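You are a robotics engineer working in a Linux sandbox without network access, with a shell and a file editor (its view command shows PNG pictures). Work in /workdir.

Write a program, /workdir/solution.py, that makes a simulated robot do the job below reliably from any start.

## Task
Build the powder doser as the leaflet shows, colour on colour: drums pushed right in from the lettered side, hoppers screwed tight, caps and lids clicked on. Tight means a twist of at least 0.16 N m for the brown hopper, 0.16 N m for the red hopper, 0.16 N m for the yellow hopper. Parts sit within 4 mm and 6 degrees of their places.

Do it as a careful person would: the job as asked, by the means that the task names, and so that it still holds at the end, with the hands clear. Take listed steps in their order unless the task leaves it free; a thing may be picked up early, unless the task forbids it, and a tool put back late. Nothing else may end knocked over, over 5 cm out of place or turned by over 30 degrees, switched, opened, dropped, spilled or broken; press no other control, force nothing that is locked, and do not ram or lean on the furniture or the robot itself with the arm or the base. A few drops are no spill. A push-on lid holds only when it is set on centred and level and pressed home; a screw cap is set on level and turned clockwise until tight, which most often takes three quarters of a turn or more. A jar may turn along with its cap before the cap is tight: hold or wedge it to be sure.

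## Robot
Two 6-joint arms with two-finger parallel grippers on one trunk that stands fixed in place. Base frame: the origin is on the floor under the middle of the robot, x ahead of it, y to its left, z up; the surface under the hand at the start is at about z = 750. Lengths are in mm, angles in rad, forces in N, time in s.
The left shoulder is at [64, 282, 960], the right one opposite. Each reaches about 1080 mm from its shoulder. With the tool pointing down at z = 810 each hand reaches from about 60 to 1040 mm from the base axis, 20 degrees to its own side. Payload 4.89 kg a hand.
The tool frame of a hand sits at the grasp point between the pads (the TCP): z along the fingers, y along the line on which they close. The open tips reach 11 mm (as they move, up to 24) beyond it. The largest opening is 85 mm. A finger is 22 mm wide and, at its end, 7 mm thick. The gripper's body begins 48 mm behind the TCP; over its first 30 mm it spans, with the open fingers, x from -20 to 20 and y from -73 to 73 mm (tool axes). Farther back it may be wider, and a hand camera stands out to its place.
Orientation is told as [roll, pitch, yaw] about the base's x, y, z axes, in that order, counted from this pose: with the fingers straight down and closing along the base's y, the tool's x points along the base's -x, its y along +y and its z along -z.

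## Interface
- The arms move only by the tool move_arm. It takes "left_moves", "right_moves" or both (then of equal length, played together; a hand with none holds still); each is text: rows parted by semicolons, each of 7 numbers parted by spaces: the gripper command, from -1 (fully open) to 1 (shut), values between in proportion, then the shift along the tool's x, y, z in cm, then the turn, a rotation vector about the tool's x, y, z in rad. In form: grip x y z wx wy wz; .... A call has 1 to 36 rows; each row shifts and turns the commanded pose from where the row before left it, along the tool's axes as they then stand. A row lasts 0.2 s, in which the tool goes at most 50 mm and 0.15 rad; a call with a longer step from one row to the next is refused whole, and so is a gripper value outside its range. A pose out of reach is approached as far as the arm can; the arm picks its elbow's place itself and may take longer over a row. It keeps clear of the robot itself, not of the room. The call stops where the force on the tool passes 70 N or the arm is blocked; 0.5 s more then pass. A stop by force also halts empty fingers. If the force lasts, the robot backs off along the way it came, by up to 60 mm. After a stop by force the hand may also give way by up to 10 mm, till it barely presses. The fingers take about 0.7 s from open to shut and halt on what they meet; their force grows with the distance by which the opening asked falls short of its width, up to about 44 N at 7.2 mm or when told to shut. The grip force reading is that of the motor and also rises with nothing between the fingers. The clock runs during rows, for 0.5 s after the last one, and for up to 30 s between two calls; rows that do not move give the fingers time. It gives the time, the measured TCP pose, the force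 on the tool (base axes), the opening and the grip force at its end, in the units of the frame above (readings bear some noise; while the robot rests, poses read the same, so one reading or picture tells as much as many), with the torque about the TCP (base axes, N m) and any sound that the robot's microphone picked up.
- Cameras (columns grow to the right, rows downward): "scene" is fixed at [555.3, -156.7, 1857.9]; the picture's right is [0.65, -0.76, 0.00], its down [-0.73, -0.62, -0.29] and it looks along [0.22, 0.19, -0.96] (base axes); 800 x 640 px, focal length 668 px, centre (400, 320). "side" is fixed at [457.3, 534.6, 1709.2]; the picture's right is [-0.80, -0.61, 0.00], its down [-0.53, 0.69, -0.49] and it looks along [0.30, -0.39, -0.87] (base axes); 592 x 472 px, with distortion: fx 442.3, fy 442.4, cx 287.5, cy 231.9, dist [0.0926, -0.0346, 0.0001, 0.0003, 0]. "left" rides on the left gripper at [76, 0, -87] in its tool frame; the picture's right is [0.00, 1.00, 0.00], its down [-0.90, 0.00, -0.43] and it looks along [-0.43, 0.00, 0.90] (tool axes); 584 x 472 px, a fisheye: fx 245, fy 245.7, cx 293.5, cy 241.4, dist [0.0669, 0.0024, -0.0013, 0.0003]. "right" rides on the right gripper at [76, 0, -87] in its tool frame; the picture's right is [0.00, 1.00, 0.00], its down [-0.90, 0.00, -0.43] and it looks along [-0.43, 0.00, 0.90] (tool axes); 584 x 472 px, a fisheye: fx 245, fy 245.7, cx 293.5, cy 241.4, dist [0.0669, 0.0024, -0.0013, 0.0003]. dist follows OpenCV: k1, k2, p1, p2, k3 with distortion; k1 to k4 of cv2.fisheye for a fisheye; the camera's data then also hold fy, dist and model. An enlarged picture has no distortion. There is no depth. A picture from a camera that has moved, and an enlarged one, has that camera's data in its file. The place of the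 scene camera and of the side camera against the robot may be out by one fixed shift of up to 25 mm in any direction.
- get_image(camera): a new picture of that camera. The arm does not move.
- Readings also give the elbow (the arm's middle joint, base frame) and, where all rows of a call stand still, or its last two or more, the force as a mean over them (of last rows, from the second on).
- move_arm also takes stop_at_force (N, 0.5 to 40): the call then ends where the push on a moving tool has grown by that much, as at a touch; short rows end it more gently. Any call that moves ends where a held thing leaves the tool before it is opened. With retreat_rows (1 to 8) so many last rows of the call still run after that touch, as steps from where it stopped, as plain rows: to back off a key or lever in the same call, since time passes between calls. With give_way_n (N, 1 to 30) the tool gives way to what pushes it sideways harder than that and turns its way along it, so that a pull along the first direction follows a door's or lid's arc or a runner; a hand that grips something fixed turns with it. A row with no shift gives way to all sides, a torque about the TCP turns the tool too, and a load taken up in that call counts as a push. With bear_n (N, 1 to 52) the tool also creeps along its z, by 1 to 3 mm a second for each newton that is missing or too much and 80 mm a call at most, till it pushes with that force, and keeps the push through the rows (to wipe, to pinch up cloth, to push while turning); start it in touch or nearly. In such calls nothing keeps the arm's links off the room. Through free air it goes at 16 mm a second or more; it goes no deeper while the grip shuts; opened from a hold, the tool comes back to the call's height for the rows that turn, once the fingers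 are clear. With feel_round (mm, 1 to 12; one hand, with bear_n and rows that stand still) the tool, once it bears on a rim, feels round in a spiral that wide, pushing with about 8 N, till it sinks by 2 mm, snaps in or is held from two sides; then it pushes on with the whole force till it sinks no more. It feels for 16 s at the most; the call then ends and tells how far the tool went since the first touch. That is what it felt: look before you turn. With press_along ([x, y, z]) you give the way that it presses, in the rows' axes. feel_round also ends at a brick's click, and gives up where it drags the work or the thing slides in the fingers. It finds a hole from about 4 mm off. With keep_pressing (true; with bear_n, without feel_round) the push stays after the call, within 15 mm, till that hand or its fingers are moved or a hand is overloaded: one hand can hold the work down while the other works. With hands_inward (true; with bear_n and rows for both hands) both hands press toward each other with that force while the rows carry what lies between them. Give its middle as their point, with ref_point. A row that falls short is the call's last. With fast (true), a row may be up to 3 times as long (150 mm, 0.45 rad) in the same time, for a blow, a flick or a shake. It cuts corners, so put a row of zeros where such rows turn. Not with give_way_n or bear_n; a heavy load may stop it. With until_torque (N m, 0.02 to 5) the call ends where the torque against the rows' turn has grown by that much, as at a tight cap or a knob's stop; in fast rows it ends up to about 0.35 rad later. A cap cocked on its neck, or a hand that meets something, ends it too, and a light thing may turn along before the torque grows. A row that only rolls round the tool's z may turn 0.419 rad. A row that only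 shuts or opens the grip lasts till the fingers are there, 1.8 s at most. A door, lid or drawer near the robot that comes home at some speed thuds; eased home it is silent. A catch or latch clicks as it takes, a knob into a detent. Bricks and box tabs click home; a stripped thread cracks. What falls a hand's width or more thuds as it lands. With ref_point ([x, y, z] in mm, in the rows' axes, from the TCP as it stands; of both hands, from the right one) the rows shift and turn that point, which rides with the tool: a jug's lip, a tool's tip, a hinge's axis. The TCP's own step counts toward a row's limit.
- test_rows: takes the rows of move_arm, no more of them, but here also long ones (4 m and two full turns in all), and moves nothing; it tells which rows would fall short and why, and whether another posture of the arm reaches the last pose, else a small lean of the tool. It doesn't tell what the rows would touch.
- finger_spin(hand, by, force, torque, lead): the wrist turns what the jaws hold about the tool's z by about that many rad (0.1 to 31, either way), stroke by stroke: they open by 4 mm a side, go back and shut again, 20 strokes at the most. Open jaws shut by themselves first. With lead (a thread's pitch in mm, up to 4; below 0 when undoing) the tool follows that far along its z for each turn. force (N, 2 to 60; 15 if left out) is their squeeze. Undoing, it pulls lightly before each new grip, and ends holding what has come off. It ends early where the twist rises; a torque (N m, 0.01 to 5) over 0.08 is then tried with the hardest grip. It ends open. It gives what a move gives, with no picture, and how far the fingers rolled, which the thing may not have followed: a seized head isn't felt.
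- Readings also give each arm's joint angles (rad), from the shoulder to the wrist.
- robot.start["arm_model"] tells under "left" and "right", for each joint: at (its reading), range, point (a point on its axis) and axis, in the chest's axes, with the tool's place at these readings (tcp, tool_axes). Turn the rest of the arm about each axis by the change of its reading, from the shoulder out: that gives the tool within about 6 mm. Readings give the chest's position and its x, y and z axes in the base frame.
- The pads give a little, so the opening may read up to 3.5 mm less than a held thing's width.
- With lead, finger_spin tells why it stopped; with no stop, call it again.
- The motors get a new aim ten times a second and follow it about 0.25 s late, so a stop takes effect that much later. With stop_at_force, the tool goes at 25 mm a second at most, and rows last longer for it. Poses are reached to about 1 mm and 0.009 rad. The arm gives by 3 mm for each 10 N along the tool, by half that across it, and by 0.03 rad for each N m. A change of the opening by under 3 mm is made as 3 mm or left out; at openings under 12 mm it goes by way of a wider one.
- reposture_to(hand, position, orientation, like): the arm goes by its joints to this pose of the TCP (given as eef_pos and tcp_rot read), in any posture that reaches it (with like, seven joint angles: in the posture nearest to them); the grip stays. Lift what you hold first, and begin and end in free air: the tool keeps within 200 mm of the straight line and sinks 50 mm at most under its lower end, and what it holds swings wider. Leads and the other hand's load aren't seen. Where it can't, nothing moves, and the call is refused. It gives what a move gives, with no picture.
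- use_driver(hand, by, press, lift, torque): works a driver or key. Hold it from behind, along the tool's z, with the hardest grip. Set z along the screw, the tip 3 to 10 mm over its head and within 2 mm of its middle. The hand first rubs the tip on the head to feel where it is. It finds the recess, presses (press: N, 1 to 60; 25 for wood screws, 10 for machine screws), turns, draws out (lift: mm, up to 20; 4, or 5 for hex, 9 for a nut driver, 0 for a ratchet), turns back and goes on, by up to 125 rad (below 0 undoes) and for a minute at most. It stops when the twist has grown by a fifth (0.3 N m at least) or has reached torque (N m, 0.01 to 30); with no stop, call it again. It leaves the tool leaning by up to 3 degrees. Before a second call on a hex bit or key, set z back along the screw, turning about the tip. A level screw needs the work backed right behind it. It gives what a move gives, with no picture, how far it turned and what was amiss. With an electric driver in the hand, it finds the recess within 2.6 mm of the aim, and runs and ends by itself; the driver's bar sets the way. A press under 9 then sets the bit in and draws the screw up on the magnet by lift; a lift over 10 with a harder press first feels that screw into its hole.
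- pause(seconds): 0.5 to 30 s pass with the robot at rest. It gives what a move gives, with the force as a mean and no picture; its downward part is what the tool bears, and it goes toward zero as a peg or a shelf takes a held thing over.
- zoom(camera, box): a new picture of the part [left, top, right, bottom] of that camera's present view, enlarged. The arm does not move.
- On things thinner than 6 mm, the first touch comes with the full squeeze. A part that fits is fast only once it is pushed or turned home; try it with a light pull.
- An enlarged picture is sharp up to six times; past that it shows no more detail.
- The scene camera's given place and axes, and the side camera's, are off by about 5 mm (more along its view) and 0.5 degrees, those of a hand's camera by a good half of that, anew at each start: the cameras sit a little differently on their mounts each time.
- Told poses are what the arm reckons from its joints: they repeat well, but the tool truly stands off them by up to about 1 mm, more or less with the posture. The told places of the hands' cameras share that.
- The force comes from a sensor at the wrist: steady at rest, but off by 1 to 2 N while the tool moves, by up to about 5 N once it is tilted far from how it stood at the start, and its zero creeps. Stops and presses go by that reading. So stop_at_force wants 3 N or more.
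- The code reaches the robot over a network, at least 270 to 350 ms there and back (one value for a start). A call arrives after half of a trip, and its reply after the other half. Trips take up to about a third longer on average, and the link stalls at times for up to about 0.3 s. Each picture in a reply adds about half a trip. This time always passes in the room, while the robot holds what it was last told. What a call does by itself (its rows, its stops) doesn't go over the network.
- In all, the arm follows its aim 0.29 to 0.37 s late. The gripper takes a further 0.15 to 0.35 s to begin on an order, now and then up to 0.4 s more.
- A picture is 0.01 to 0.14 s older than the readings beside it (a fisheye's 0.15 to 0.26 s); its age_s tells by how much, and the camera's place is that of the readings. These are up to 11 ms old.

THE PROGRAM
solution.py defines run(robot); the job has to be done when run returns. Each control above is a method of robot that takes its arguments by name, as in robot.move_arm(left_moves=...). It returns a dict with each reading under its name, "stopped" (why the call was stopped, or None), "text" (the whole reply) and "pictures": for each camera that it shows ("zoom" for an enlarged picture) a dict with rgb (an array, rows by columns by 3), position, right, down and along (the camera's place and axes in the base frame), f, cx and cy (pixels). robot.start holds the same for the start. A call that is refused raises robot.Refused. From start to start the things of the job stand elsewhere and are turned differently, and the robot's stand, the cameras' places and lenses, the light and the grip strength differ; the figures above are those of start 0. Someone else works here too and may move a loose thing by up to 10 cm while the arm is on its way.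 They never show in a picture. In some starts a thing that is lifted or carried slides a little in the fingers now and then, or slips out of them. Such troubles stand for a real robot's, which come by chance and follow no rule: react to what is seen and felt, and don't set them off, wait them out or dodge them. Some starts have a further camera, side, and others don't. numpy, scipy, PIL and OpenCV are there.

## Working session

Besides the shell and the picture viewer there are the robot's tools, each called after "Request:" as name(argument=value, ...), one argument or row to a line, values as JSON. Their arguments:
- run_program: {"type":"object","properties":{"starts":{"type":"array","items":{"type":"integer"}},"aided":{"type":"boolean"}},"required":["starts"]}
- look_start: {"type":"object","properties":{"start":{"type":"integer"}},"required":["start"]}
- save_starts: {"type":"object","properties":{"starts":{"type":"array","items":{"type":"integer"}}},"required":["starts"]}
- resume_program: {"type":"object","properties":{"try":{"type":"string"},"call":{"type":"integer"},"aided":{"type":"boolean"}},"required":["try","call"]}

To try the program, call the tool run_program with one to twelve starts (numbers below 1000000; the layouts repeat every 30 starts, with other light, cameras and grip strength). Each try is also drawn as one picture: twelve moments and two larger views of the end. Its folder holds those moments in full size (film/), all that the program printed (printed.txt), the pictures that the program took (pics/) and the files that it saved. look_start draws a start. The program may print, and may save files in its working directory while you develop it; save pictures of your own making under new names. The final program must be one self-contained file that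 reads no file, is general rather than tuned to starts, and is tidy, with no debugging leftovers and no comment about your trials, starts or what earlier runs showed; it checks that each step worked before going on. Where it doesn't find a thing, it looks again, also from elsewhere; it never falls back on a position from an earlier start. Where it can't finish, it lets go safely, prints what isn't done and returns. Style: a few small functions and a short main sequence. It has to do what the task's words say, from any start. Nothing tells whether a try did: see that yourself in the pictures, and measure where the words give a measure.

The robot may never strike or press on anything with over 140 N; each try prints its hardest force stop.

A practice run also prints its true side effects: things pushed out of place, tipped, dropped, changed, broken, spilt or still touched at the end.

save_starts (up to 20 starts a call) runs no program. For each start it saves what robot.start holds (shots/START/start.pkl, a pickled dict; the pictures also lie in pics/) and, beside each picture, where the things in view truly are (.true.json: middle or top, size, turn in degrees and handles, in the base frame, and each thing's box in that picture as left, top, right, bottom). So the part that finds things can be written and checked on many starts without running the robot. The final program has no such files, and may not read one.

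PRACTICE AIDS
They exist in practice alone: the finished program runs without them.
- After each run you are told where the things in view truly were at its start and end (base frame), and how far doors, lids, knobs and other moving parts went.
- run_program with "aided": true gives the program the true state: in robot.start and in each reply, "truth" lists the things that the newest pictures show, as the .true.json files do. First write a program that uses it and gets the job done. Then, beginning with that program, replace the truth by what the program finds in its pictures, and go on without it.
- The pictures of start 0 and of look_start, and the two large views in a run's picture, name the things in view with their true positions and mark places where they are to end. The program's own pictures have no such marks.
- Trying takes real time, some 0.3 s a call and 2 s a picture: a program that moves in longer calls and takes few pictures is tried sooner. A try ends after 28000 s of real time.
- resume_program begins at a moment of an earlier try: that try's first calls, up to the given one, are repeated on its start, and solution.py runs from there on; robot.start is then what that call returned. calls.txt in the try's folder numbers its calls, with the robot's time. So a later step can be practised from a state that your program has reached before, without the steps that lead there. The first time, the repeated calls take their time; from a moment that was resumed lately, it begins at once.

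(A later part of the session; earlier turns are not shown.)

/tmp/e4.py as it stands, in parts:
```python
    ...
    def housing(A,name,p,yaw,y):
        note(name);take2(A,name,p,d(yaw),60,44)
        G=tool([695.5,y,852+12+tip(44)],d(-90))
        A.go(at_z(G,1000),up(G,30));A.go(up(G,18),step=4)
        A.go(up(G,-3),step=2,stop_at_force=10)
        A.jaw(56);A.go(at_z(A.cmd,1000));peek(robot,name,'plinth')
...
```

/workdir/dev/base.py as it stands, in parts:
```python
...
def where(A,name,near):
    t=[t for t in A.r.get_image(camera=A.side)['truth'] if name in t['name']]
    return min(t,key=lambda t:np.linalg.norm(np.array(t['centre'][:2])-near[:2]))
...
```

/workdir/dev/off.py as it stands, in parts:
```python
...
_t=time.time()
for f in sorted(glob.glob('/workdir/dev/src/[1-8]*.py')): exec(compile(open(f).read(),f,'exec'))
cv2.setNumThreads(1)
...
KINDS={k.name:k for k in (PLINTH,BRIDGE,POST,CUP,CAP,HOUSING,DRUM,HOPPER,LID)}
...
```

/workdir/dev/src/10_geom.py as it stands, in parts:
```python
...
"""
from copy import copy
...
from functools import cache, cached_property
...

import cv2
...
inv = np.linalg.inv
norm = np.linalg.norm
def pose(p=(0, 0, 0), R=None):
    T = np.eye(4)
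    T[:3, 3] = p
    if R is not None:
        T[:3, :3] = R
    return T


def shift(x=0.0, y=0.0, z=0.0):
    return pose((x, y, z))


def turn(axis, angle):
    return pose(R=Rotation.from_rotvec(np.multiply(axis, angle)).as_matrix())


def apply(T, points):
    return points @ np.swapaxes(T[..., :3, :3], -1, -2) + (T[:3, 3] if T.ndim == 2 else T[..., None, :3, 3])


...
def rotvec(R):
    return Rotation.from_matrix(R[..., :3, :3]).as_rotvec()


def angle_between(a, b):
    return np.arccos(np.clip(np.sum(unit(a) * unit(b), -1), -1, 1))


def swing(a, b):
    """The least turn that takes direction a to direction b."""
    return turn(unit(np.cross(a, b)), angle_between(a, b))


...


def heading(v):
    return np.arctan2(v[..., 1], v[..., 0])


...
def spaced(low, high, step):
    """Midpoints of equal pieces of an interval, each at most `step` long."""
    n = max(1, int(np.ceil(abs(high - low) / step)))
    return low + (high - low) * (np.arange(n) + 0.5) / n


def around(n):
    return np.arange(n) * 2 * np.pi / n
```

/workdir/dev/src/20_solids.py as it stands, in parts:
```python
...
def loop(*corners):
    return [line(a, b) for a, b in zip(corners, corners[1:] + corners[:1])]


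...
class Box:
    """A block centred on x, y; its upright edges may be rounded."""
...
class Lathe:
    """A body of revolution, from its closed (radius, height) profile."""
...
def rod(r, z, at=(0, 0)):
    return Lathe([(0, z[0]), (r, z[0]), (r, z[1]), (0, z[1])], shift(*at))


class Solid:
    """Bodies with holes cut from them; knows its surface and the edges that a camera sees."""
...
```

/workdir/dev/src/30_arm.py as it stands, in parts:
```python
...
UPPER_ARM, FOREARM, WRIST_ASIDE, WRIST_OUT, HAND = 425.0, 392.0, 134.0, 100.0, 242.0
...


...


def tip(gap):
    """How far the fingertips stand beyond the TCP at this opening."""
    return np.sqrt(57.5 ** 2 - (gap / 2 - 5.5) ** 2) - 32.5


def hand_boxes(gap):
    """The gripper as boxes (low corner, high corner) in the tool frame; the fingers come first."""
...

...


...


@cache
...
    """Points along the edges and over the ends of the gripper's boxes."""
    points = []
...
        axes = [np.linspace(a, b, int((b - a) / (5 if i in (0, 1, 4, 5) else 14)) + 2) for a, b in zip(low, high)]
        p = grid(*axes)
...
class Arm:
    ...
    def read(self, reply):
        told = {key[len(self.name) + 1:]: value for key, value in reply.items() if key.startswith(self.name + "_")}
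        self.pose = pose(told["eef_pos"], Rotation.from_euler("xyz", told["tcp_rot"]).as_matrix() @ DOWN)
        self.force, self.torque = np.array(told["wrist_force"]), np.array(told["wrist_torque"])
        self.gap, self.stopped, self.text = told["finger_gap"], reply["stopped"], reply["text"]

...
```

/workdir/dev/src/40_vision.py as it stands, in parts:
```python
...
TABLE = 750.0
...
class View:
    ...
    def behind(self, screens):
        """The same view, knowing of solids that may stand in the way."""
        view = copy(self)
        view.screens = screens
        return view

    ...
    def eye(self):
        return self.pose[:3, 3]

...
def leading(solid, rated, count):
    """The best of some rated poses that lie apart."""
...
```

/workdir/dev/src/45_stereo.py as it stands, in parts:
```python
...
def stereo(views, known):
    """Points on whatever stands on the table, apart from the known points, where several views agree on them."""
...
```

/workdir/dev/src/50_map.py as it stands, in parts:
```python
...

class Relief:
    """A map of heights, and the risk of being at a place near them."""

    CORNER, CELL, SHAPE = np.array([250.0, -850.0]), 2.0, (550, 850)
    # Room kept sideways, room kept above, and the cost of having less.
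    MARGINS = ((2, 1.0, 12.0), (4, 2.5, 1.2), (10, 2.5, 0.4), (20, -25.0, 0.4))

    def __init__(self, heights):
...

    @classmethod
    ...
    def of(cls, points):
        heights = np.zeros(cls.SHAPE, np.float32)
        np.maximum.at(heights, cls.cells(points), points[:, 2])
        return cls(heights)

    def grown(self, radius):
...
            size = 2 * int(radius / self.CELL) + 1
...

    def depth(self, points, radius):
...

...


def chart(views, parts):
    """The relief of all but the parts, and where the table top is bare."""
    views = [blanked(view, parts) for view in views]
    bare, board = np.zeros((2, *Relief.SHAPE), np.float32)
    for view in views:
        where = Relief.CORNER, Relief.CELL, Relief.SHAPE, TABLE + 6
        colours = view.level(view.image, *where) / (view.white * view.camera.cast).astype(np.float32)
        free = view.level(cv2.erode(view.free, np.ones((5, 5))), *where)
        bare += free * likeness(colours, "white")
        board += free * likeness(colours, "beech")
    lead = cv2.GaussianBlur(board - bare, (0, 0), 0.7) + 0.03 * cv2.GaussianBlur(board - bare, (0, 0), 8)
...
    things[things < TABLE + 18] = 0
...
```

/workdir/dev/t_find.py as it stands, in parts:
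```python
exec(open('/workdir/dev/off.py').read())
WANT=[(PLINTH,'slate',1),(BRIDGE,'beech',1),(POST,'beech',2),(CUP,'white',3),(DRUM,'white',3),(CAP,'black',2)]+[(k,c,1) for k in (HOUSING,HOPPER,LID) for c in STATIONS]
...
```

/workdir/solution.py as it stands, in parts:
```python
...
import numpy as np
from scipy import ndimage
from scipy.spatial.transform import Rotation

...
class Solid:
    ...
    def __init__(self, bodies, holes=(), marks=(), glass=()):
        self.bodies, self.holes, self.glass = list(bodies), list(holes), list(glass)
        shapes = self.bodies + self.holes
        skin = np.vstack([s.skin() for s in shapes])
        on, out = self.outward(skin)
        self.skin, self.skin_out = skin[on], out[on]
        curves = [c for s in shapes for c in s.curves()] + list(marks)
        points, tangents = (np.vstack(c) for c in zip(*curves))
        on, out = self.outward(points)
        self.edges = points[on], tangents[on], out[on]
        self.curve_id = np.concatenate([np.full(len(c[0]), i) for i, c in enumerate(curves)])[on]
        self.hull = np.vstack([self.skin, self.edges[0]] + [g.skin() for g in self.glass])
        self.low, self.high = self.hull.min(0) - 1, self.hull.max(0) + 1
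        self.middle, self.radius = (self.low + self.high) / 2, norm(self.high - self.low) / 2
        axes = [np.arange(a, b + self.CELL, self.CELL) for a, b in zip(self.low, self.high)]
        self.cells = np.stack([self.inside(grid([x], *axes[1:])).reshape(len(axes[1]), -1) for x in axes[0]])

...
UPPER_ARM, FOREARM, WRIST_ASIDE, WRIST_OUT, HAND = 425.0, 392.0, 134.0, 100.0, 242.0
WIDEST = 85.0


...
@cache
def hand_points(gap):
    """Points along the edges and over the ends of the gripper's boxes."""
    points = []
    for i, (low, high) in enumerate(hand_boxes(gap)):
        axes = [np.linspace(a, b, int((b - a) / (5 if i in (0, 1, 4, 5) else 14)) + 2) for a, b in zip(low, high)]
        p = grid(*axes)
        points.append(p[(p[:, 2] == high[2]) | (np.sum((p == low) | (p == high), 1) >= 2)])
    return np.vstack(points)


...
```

View /tmp/m.png

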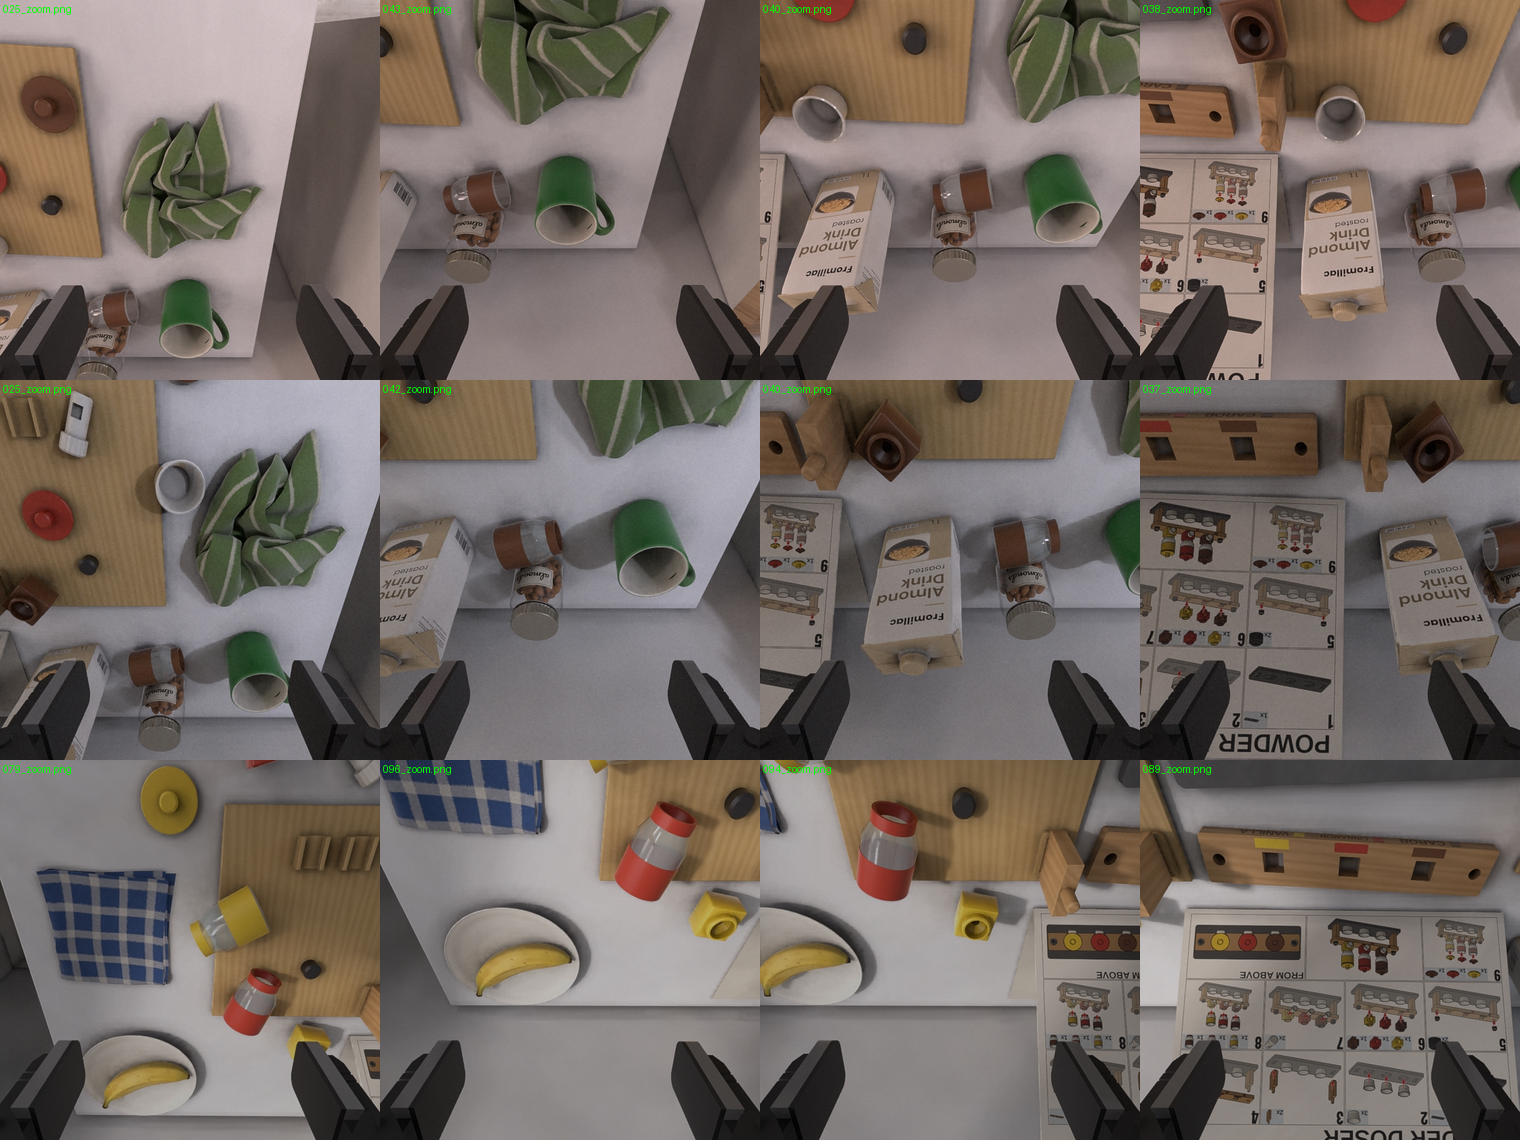

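View /tmp/m1.png

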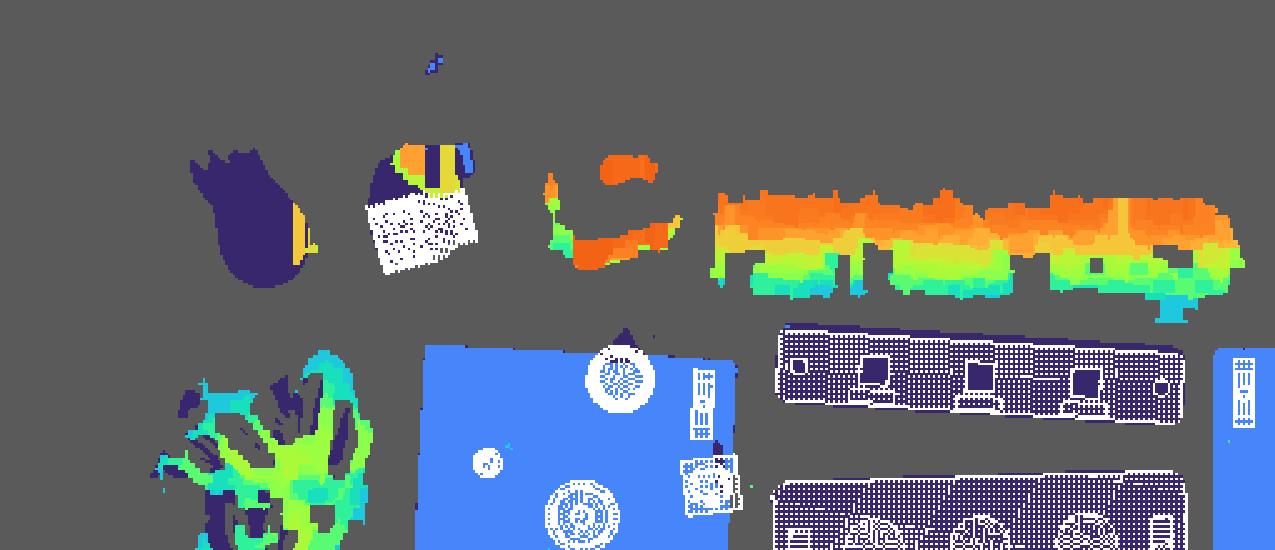

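```bash
cd /workdir
python - <<'E'
p='dev/src/50_map.py';s=open(p).read()
a=s.index('class Part:');b=s.index('class Relief:')
s=s[:a]+s[b:]
s=s.replace('''        self.heights = heights
''','''        self.heights, self.wider = heights, {}
''')
s=s.replace('''    @cache
    def grown(self, radius):
        size = 2 * int(radius / self.CELL) + 1
        shape = cv2.MORPH_ELLIPSE if radius < 25 else cv2.MORPH_RECT
        return cv2.dilate(self.heights, cv2.getStructuringElement(shape, (size, size)))
''','''    def grown(self, radius):
        if radius not in self.wider:
            size = 2 * int(radius / self.CELL) + 1
            shape = cv2.MORPH_ELLIPSE if radius < 12 else cv2.MORPH_RECT
            self.wider[radius] = cv2.dilate(self.heights, cv2.getStructuringElement(shape, (size, size)))
        return self.wider[radius]
''')
a=s.index('    things = cv2.morph')
s=s[:a]+'''    cloud = stereo(views, np.vstack([part.hull for part in parts]))
    things = cv2.morphologyEx(Relief.of(cloud).heights, cv2.MORPH_CLOSE, np.ones((5, 5)))
    things[things < TABLE + 18] = 0
    heights = np.maximum(np.maximum(things, behind(things)), TABLE + 10 * (lead > 0)).astype(np.float32)
    return heights, (lead < -0.3) & (heights == TABLE)
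'''
s=s.replace('''def chart(''','''def behind(heights):
    """What may stand unseen behind tall things: they are taken to go on rising."""
    tall = cv2.morphologyEx(np.where(heights > TABLE + 90, heights, 0), cv2.MORPH_OPEN, np.ones((1, 7)))
    for _ in range(60):
        tall[1:] = np.maximum(tall[1:], (tall[:-1] + 2 * Relief.CELL) * (tall[:-1] > 0))
    return np.minimum(tall, TABLE + 280)


def chart(''')
open(p,'w').write(s)

p='dev/src/20_solids.py';s=open(p).read()
s=s.replace("        self.curve_id = np.concatenate([np.full(len(c[0]), i) for i, c in enumerate(curves)])[on]\n","")
open(p,'w').write(s)
p='dev/src/40_vision.py';s=open(p).read()
s=s.replace("    if DEBUG: DEBUG[:]=[leading(solid, rough, 99),leading(solid, finer, 99)]\n","").replace("DEBUG=[1]","").rstrip()+"\n\n\n"
open(p,'w').write(s)

p='dev/src/25_parts.py';s=open(p).read()
models=s[s.index('PLINTH = Kind'):]
open('/tmp/old_models.py','w').write(models)
E
cat > dev/src/25_parts.py <<'E'
# ---------------------------------------------------------------- the parts

QUARTER = np.pi / 2
STATIONS = {"brown": 85.0, "red": 0.0, "yellow": -85.0}
POSTS = (145.0, -145.0)
AXLE = turn(Y, QUARTER)
UPRIGHT, UPSIDE_DOWN, LYING = np.eye(4), turn(X, np.pi), turn(X, QUARTER)
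ROUND = [turn(Z, a) for a in around(24)]


@dataclass(eq=False)
class Kind:
    """A sort of part."""

    name: str
    solid: Solid
    rests: list  # the ways it can lie
    sector: float  # how far it can turn about its own z before it looks alike; 0 for a round part
    pinches: list  # closing axis, width, point gripped, depths of the tips past it (best first), drawback
    spins: list  # turns that leave it the same
    twins: list  # motions that hardly change its looks
    lead: float = 0.0  # how far from its seat it first meets its host
    proud: float = 0.0  # how far from its seat it is let go, to be driven home

    def grounded(self, T):
        """The pose turned like T, with its middle over the origin and its lowest point at height 0."""
        R = pose(R=T[:3, :3])
        x, y, _ = apply(R, self.solid.middle)
        return shift(-x, -y, -apply(R, self.solid.hull)[:, 2].min()) @ R

    @cached_property
    def turns(self):
        """Its rests, at headings that lie some 7 mm apart at its rim."""
        found = []
        for rest in self.rests:
            sector = self.sector if abs(rest[2, 2]) > 0.999 else 2 * np.pi
            found += [turn(Z, a) @ self.grounded(rest) for a in spaced(-sector / 2, sector / 2, 7 / self.solid.radius)]
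        return np.array(found)

    @cached_property
    def stances(self):
        """All the ways it can be set down, apart from its heading."""
        poses = np.array([self.grounded(rest @ twin) for rest in self.rests for twin in self.twins])
        return poses[np.unique(np.rint(poses[:, 2, :3] * 50).astype(int), axis=0, return_index=True)[1]]

    @cached_property
    def grips(self):
        """Tool poses in the part's frame that can hold it, with their widths and drawbacks."""
        found = []
        for axis, width, point, depths, drawback in self.pinches:
            for pitch, (rank, depth) in product(around(24), enumerate(depths)):
                grip = pose(point) @ swing(Y, axis) @ turn(Y, pitch) @ shift(z=depth - tip(width))
                found += [(G, width, drawback + 0.3 * rank) for G in (grip, grip @ turn(Z, np.pi))
                          if not fouls(apply(inv(G), self.solid.hull[::2]), width)]
        return [np.array(column) for column in zip(*found)]


PLINTH = Kind(
    "plinth",
    Solid([Box((110, 330), (0, 16), rounded=10)],
          [rod(23.4, (6, 16), (0, y)) for y in STATIONS.values()] + [Box((36.8, 16.8), (6, 16), (0, y)) for y in POSTS]),
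    rests=[UPRIGHT], sector=QUARTER, pinches=[], spins=[UPRIGHT], twins=[UPRIGHT])
BRIDGE = Kind(
    "bridge",
    Solid([Box((56, 324), (0, 16), rounded=5)],
          [Box((22.8, 22.8), (0, 16), (0, y)) for y in STATIONS.values()] + [rod(6.5, (0, 16), (0, y)) for y in POSTS],
          [side for y in STATIONS.values()
           for side in loop((-25.8, y - 18, 16), (-15.8, y - 18, 16), (-15.8, y + 18, 16), (-25.8, y + 18, 16))]),
    rests=[UPRIGHT], sector=QUARTER, pinches=[(X, 56, (0, y, 8), (5, 2), abs(y) / 30) for y in (-30, 0, 30)],
    spins=[UPRIGHT], twins=[UPRIGHT], lead=26)
POST = Kind(
    "upright",
    Solid([Box((54, 16), (0, 68.5)), Box((36, 16), (-10, 0)), Lathe([(0, 68), (6, 68), (6, 94), (4.2, 96), (0, 96)])]),
    rests=[UPRIGHT, LYING, AXLE], sector=np.pi,
    pinches=[(Y, 16, (0, 0, 52), (14, 6), 0), (X, 54, (0, 0, 48), (10, 4, 1), 0.5)],
    spins=ROUND[::12], twins=[UPRIGHT], lead=10)
CUP = Kind(
    "cup",
    Solid([Lathe([(0, 0), (20.5, 0), (22.3, 1.5), (22.3, 12), (26.7, 35.8), (24.4, 35.8), (20, 12), (18.3, 3), (0, 3)],
                 smooth=(3, 6))]),
    rests=[UPRIGHT, turn(X, 1.44), UPSIDE_DOWN], sector=0, pinches=[(Y, 53.4, (0, 0, 34), (14, 9), 0)],
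    spins=ROUND, twins=[UPRIGHT, shift(z=36) @ UPSIDE_DOWN], lead=10)
CAP = Kind(
    "cap",
    Solid([Lathe([(7.3, 0), (11.3, 0), (11.3, 14.2), (8.5, 17), (0, 17), (0, 13), (6.25, 13), (6.25, 1.3)])]),
    rests=[UPRIGHT, LYING, UPSIDE_DOWN], sector=0, pinches=[(Y, 22.6, (0, 0, 8.5), (5.5, 3, 1), 0)],
    spins=ROUND, twins=[UPRIGHT, shift(z=17) @ UPSIDE_DOWN], lead=9, proud=1.5)
HOUSING = Kind(
    "housing",
    Solid([Box((43.6, 43.6), (0.2, 33.8), rounded=1), Box((22, 22), (-14, 1)),
           Lathe([(0, 33), (17, 33), (17, 34), (17, 42.5), (15.5, 44), (0, 44)], smooth=(4,))],
          [Lathe([(0, 44), (13.7, 44), (13.7, 36), (4, 27), (4, 20), (0, 20)]),
           Lathe([(0, -21.8), (10.8, -21.8), (10.4, -21), (10.4, 16), (0, 16)], shift(z=17) @ AXLE, smooth=(2,))]),
    rests=[UPRIGHT, LYING, UPSIDE_DOWN], sector=QUARTER,
    pinches=[(Y, 43.6, (0, 0, 17), (9, 3), 0), (X, 43.6, (0, 0, 17), (9, 3), 0.3)],
    spins=[UPRIGHT], twins=ROUND[::6], lead=14)
DRUM = Kind(
    "drum",
    Solid([Lathe([(0, -16), (11.5, -16), (13.2, -14.2), (13.2, 0), (10, 0), (10, 35), (8.3, 36.7), (0, 36.7)], AXLE)],
          marks=loop(*[(x, side * y, np.sqrt(100 - y * y)) for x, side in ((15.7, 1), (27.7, -1)) for y in (-5, 0, 5)])),
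    rests=[turn(Y, 0.09), inv(AXLE)], sector=2 * np.pi,
    pinches=[(turn(X, a)[:3, 1], width, (x, 0, 0), (8, 4), drawback) for a in around(24)[:12]
             for width, x, drawback in ((26.4, -10, 0), (20, 16, 0.6))],
    spins=[UPRIGHT], twins=[turn(X, a) for a in around(18)], lead=36.7, proud=11)
HOPPER = Kind(
    "hopper",
    Solid([Lathe([(17.5, 0), (21, 0), (21, 12), (17.5, 12)]),
           Lathe([(26, 41.5), (28.2, 41.5), (28.2, 77.5), (26, 77.5)])],
          glass=[Lathe([(20, 12), (28, 32), (28, 41.5), (26, 41.5), (26, 32), (18, 12)])]),
    rests=[UPRIGHT, LYING, UPSIDE_DOWN], sector=0,
    pinches=[(Y, 56.4, (0, 0, 62), (10, 5), 0), (Y, 56.4, (0, 0, 46), (10, 5), 0.1), (Z, 77.5, (0, 0, 38.7), (-2,), 2)],
    spins=ROUND, twins=[UPRIGHT, shift(z=119) @ UPSIDE_DOWN], lead=9.5, proud=5)
LID = Kind(
    "lid",
    Solid([Lathe([(0, -6), (22, -6), (24, -4), (24, 0), (28.8, 0), (28.8, 3.5), (27.5, 4.8), (9, 4.8), (9, 18.5),
                  (7.2, 20.3), (0, 20.3)], smooth=(6,))]),
    rests=[UPRIGHT, turn(X, np.pi - 0.64), UPSIDE_DOWN], sector=0,
    pinches=[(Y, 18, (0, 0, 13), (5.5, 3, 0.5), 0), (Y, 57.6, (0, 0, 2), (6, 3), 1)],
    spins=ROUND, twins=[UPRIGHT], lead=6, proud=1.4)


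class Part:
    """One thing of the kit, and the seat that it is to take in its host."""

    def __init__(self, kind, paint, host=None, seat=(0, 0, 0)):
        self.kind, self.solid, self.paint, self.host, self.seat = kind, kind.solid, paint, host, pose(seat)
        self.pose = None
        self.built = self.fast = False

    def __str__(self):
        return f"{self.paint} {self.kind.name}" if self.paint in STATIONS else self.kind.name

    @property
    def middle(self):
        return apply(self.pose, self.solid.middle)

    @property
    def hull(self):
        return apply(self.pose, self.solid.hull)

    @property
    def way_out(self):
        return self.host.pose[:3, :3] @ (-X if self.kind is DRUM else Z)

    def goal(self, out=0.0):
        """Its pose when it stands so far out of its seat."""
        return pose(out * self.way_out) @ self.host.pose @ self.seat

    def errors(self):
        """How far it stands out of its seat, how far beside it, and by what angle it is turned from it."""
        goal = self.goal()
        offset = self.middle - apply(goal, self.solid.middle)
        axis = 0 if self.kind is DRUM else 2
        angle = angle_between(goal[:3, axis], self.pose[:3, axis])
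        if self.kind.sector and self.kind is not DRUM:
            angle = norm(rotvec(inv(goal) @ self.pose @ self.kind.spins), axis=1).min()
        return offset @ self.way_out, norm(np.cross(offset, self.way_out)), angle


def kit():
    """All parts, in the order of the leaflet."""
    plinth = Part(PLINTH, "slate")
    bridge = Part(BRIDGE, "beech", plinth, (0, 0, 86))
    colours = sorted(STATIONS, key=lambda colour: abs(STATIONS[colour]))
    housings = [Part(HOUSING, colour, bridge, (0, STATIONS[colour], 16)) for colour in colours]
    hoppers = [Part(HOPPER, housing.paint, housing, (0, 0, 34.5)) for housing in housings]
    return [plinth, *(Part(CUP, "white", plinth, (0, STATIONS[colour], 6)) for colour in colours),
            *(Part(POST, "beech", plinth, (0, y, 16)) for y in POSTS), bridge,
            *(Part(CAP, "black", bridge, (0, y, 16.5)) for y in POSTS), *housings,
            *(Part(DRUM, "white", housing, (-22, 0, 17)) for housing in housings), *hoppers,
            *(Part(LID, hopper.paint, hopper, (0, 0, 77.7)) for hopper in hoppers)]


E
python - <<'E'
p='/workdir/dev/src/10_geom.py';s=open(p).read()
s=s.replace("from copy import copy\nfrom functools import cache, cached_property\n","from copy import copy\nfrom dataclasses import dataclass\nfrom functools import cache, cached_property\nfrom itertools import permutations, product\n").replace("from scipy import ndimage\n","")
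s=s.replace('''def heading(v):''','''def levelled(T, point):
    """The pose tipped about one of its points till its z is upright."""
    middle = pose(apply(T, point))
    return middle @ swing(T[:3, 2], Z) @ inv(middle) @ T


def heading(v):''')
open(p,'w').write(s)
p='/workdir/dev/src/30_arm.py';s=open(p).read()
s=s.replace('''WIDEST = 85.0
''','''WIDEST, SLACK = 85.0, 11.0
SPRING = 0.3  # how far the arm gives for each newton


class Mishap(Exception):
    """Something did not go as planned."""
''')
s=s.replace('''@cache
def hand_points(gap):
    """Points along the edges and over the ends of the gripper's boxes."""
    points = []
    for i, (low, high) in enumerate(hand_boxes(gap)):
''','''def swept_boxes(width):
    """The room that the gripper takes while it closes on, or lets go of, something of this width."""
    shut, ajar = hand_boxes(width), hand_boxes(min(width + SLACK, WIDEST) if width else 0)
    return np.stack([np.minimum(shut, ajar)[:, 0], np.maximum(shut, ajar)[:, 1]], 1)


def fouls(points, width):
    """Whether the gripper would meet any of these points (tool frame) on its way to a grip."""
    low, high = swept_boxes(width + 1.5).transpose(1, 0, 2)[:, :, None]
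    return bool(((points > low - [1.5, 0, 999]) & (points < high + [1.5, 0, 1.5])).all(-1).any())


@cache
def hand_points(width):
    """Points along the edges and over the ends of the gripper's boxes."""
    points = []
    for i, (low, high) in enumerate(swept_boxes(width)):
''')
open(p,'w').write(s)
p='/workdir/dev/off.py';s=open(p).read()
s=s.replace("for f in sorted(glob.glob('/workdir/dev/src/*.py'))","for f in sorted(glob.glob('/workdir/dev/src/[1-8]*.py'))")
open(p,'w').write(s)
E
export OMP_NUM_THREADS=1; python - <<'E'
exec(open('/workdir/dev/off.py').read())
print(time.time()-_t)
for k in KINDS.values():
    if not k.pinches: continue
    t=time.time();G,w,d=k.grips;print(k.name,len(G),dict(zip(*np.unique(w,return_counts=True))),len(k.stances),len(hand_points(float(w[0]))),'%.1fs'%(time.time()-t))
    if k.name in('lid','upright','hopper'):
        for ww in np.unique(w): print('  ',ww,sorted(set(np.rint(np.degrees(angle_between(G[w==ww][:,:3,2],-Z))))))
E
```

```text
3.3772852420806885
bridge 145 {np.int64(56): np.int64(145)} 1 682 0.2s
upright 224 {np.int64(16): np.int64(86), np.int64(54): np.int64(138)} 3 682 0.1s
   16 [np.float64(0.0), np.float64(15.0), np.float64(30.0), np.float64(45.0), np.float64(60.0), np.float64(75.0), np.float64(90.0), np.float64(105.0), np.float64(120.0), np.float64(135.0), np.float64(150.0), np.float64(165.0), np.float64(180.0)]
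   54 [np.float64(0.0), np.float64(15.0), np.float64(30.0), np.float64(45.0), np.float64(60.0), np.float64(75.0), np.float64(90.0), np.float64(105.0), np.float64(120.0), np.float64(135.0), np.float64(150.0), np.float64(165.0), np.float64(180.0)]
cup 96 {np.float64(53.4): np.int64(96)} 4 682 0.0s
cap 144 {np.float64(22.6): np.int64(144)} 4 682 0.0s
housing 192 {np.float64(43.6): np.int64(192)} 6 682 0.1s
drum 1872 {np.float64(20.0): np.int64(720), np.float64(26.4): np.int64(1152)} 19 682 0.4s
hopper 220 {np.float64(56.4): np.int64(172), np.float64(77.5): np.int64(48)} 4 682 0.1s
   56.4 [np.float64(0.0), np.float64(15.0), np.float64(30.0), np.float64(45.0), np.float64(60.0), np.float64(75.0), np.float64(90.0), np.float64(105.0), np.float64(120.0), np.float64(135.0), np.float64(150.0), np.float64(165.0), np.float64(180.0)]
   77.5 [np.float64(90.0)]
lid 114 {np.float64(18.0): np.int64(18), np.float64(57.6): np.int64(96)} 3 682 0.1s
   18.0 [np.float64(0.0), np.float64(15.0), np.float64(30.0)]
   57.6 [np.float64(0.0), np.float64(15.0), np.float64(30.0), np.float64(45.0), np.float64(60.0), np.float64(75.0), np.float64(90.0), np.float64(105.0), np.float64(120.0), np.float64(135.0), np.float64(150.0), np.float64(165.0), np.float64(180.0)]
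```

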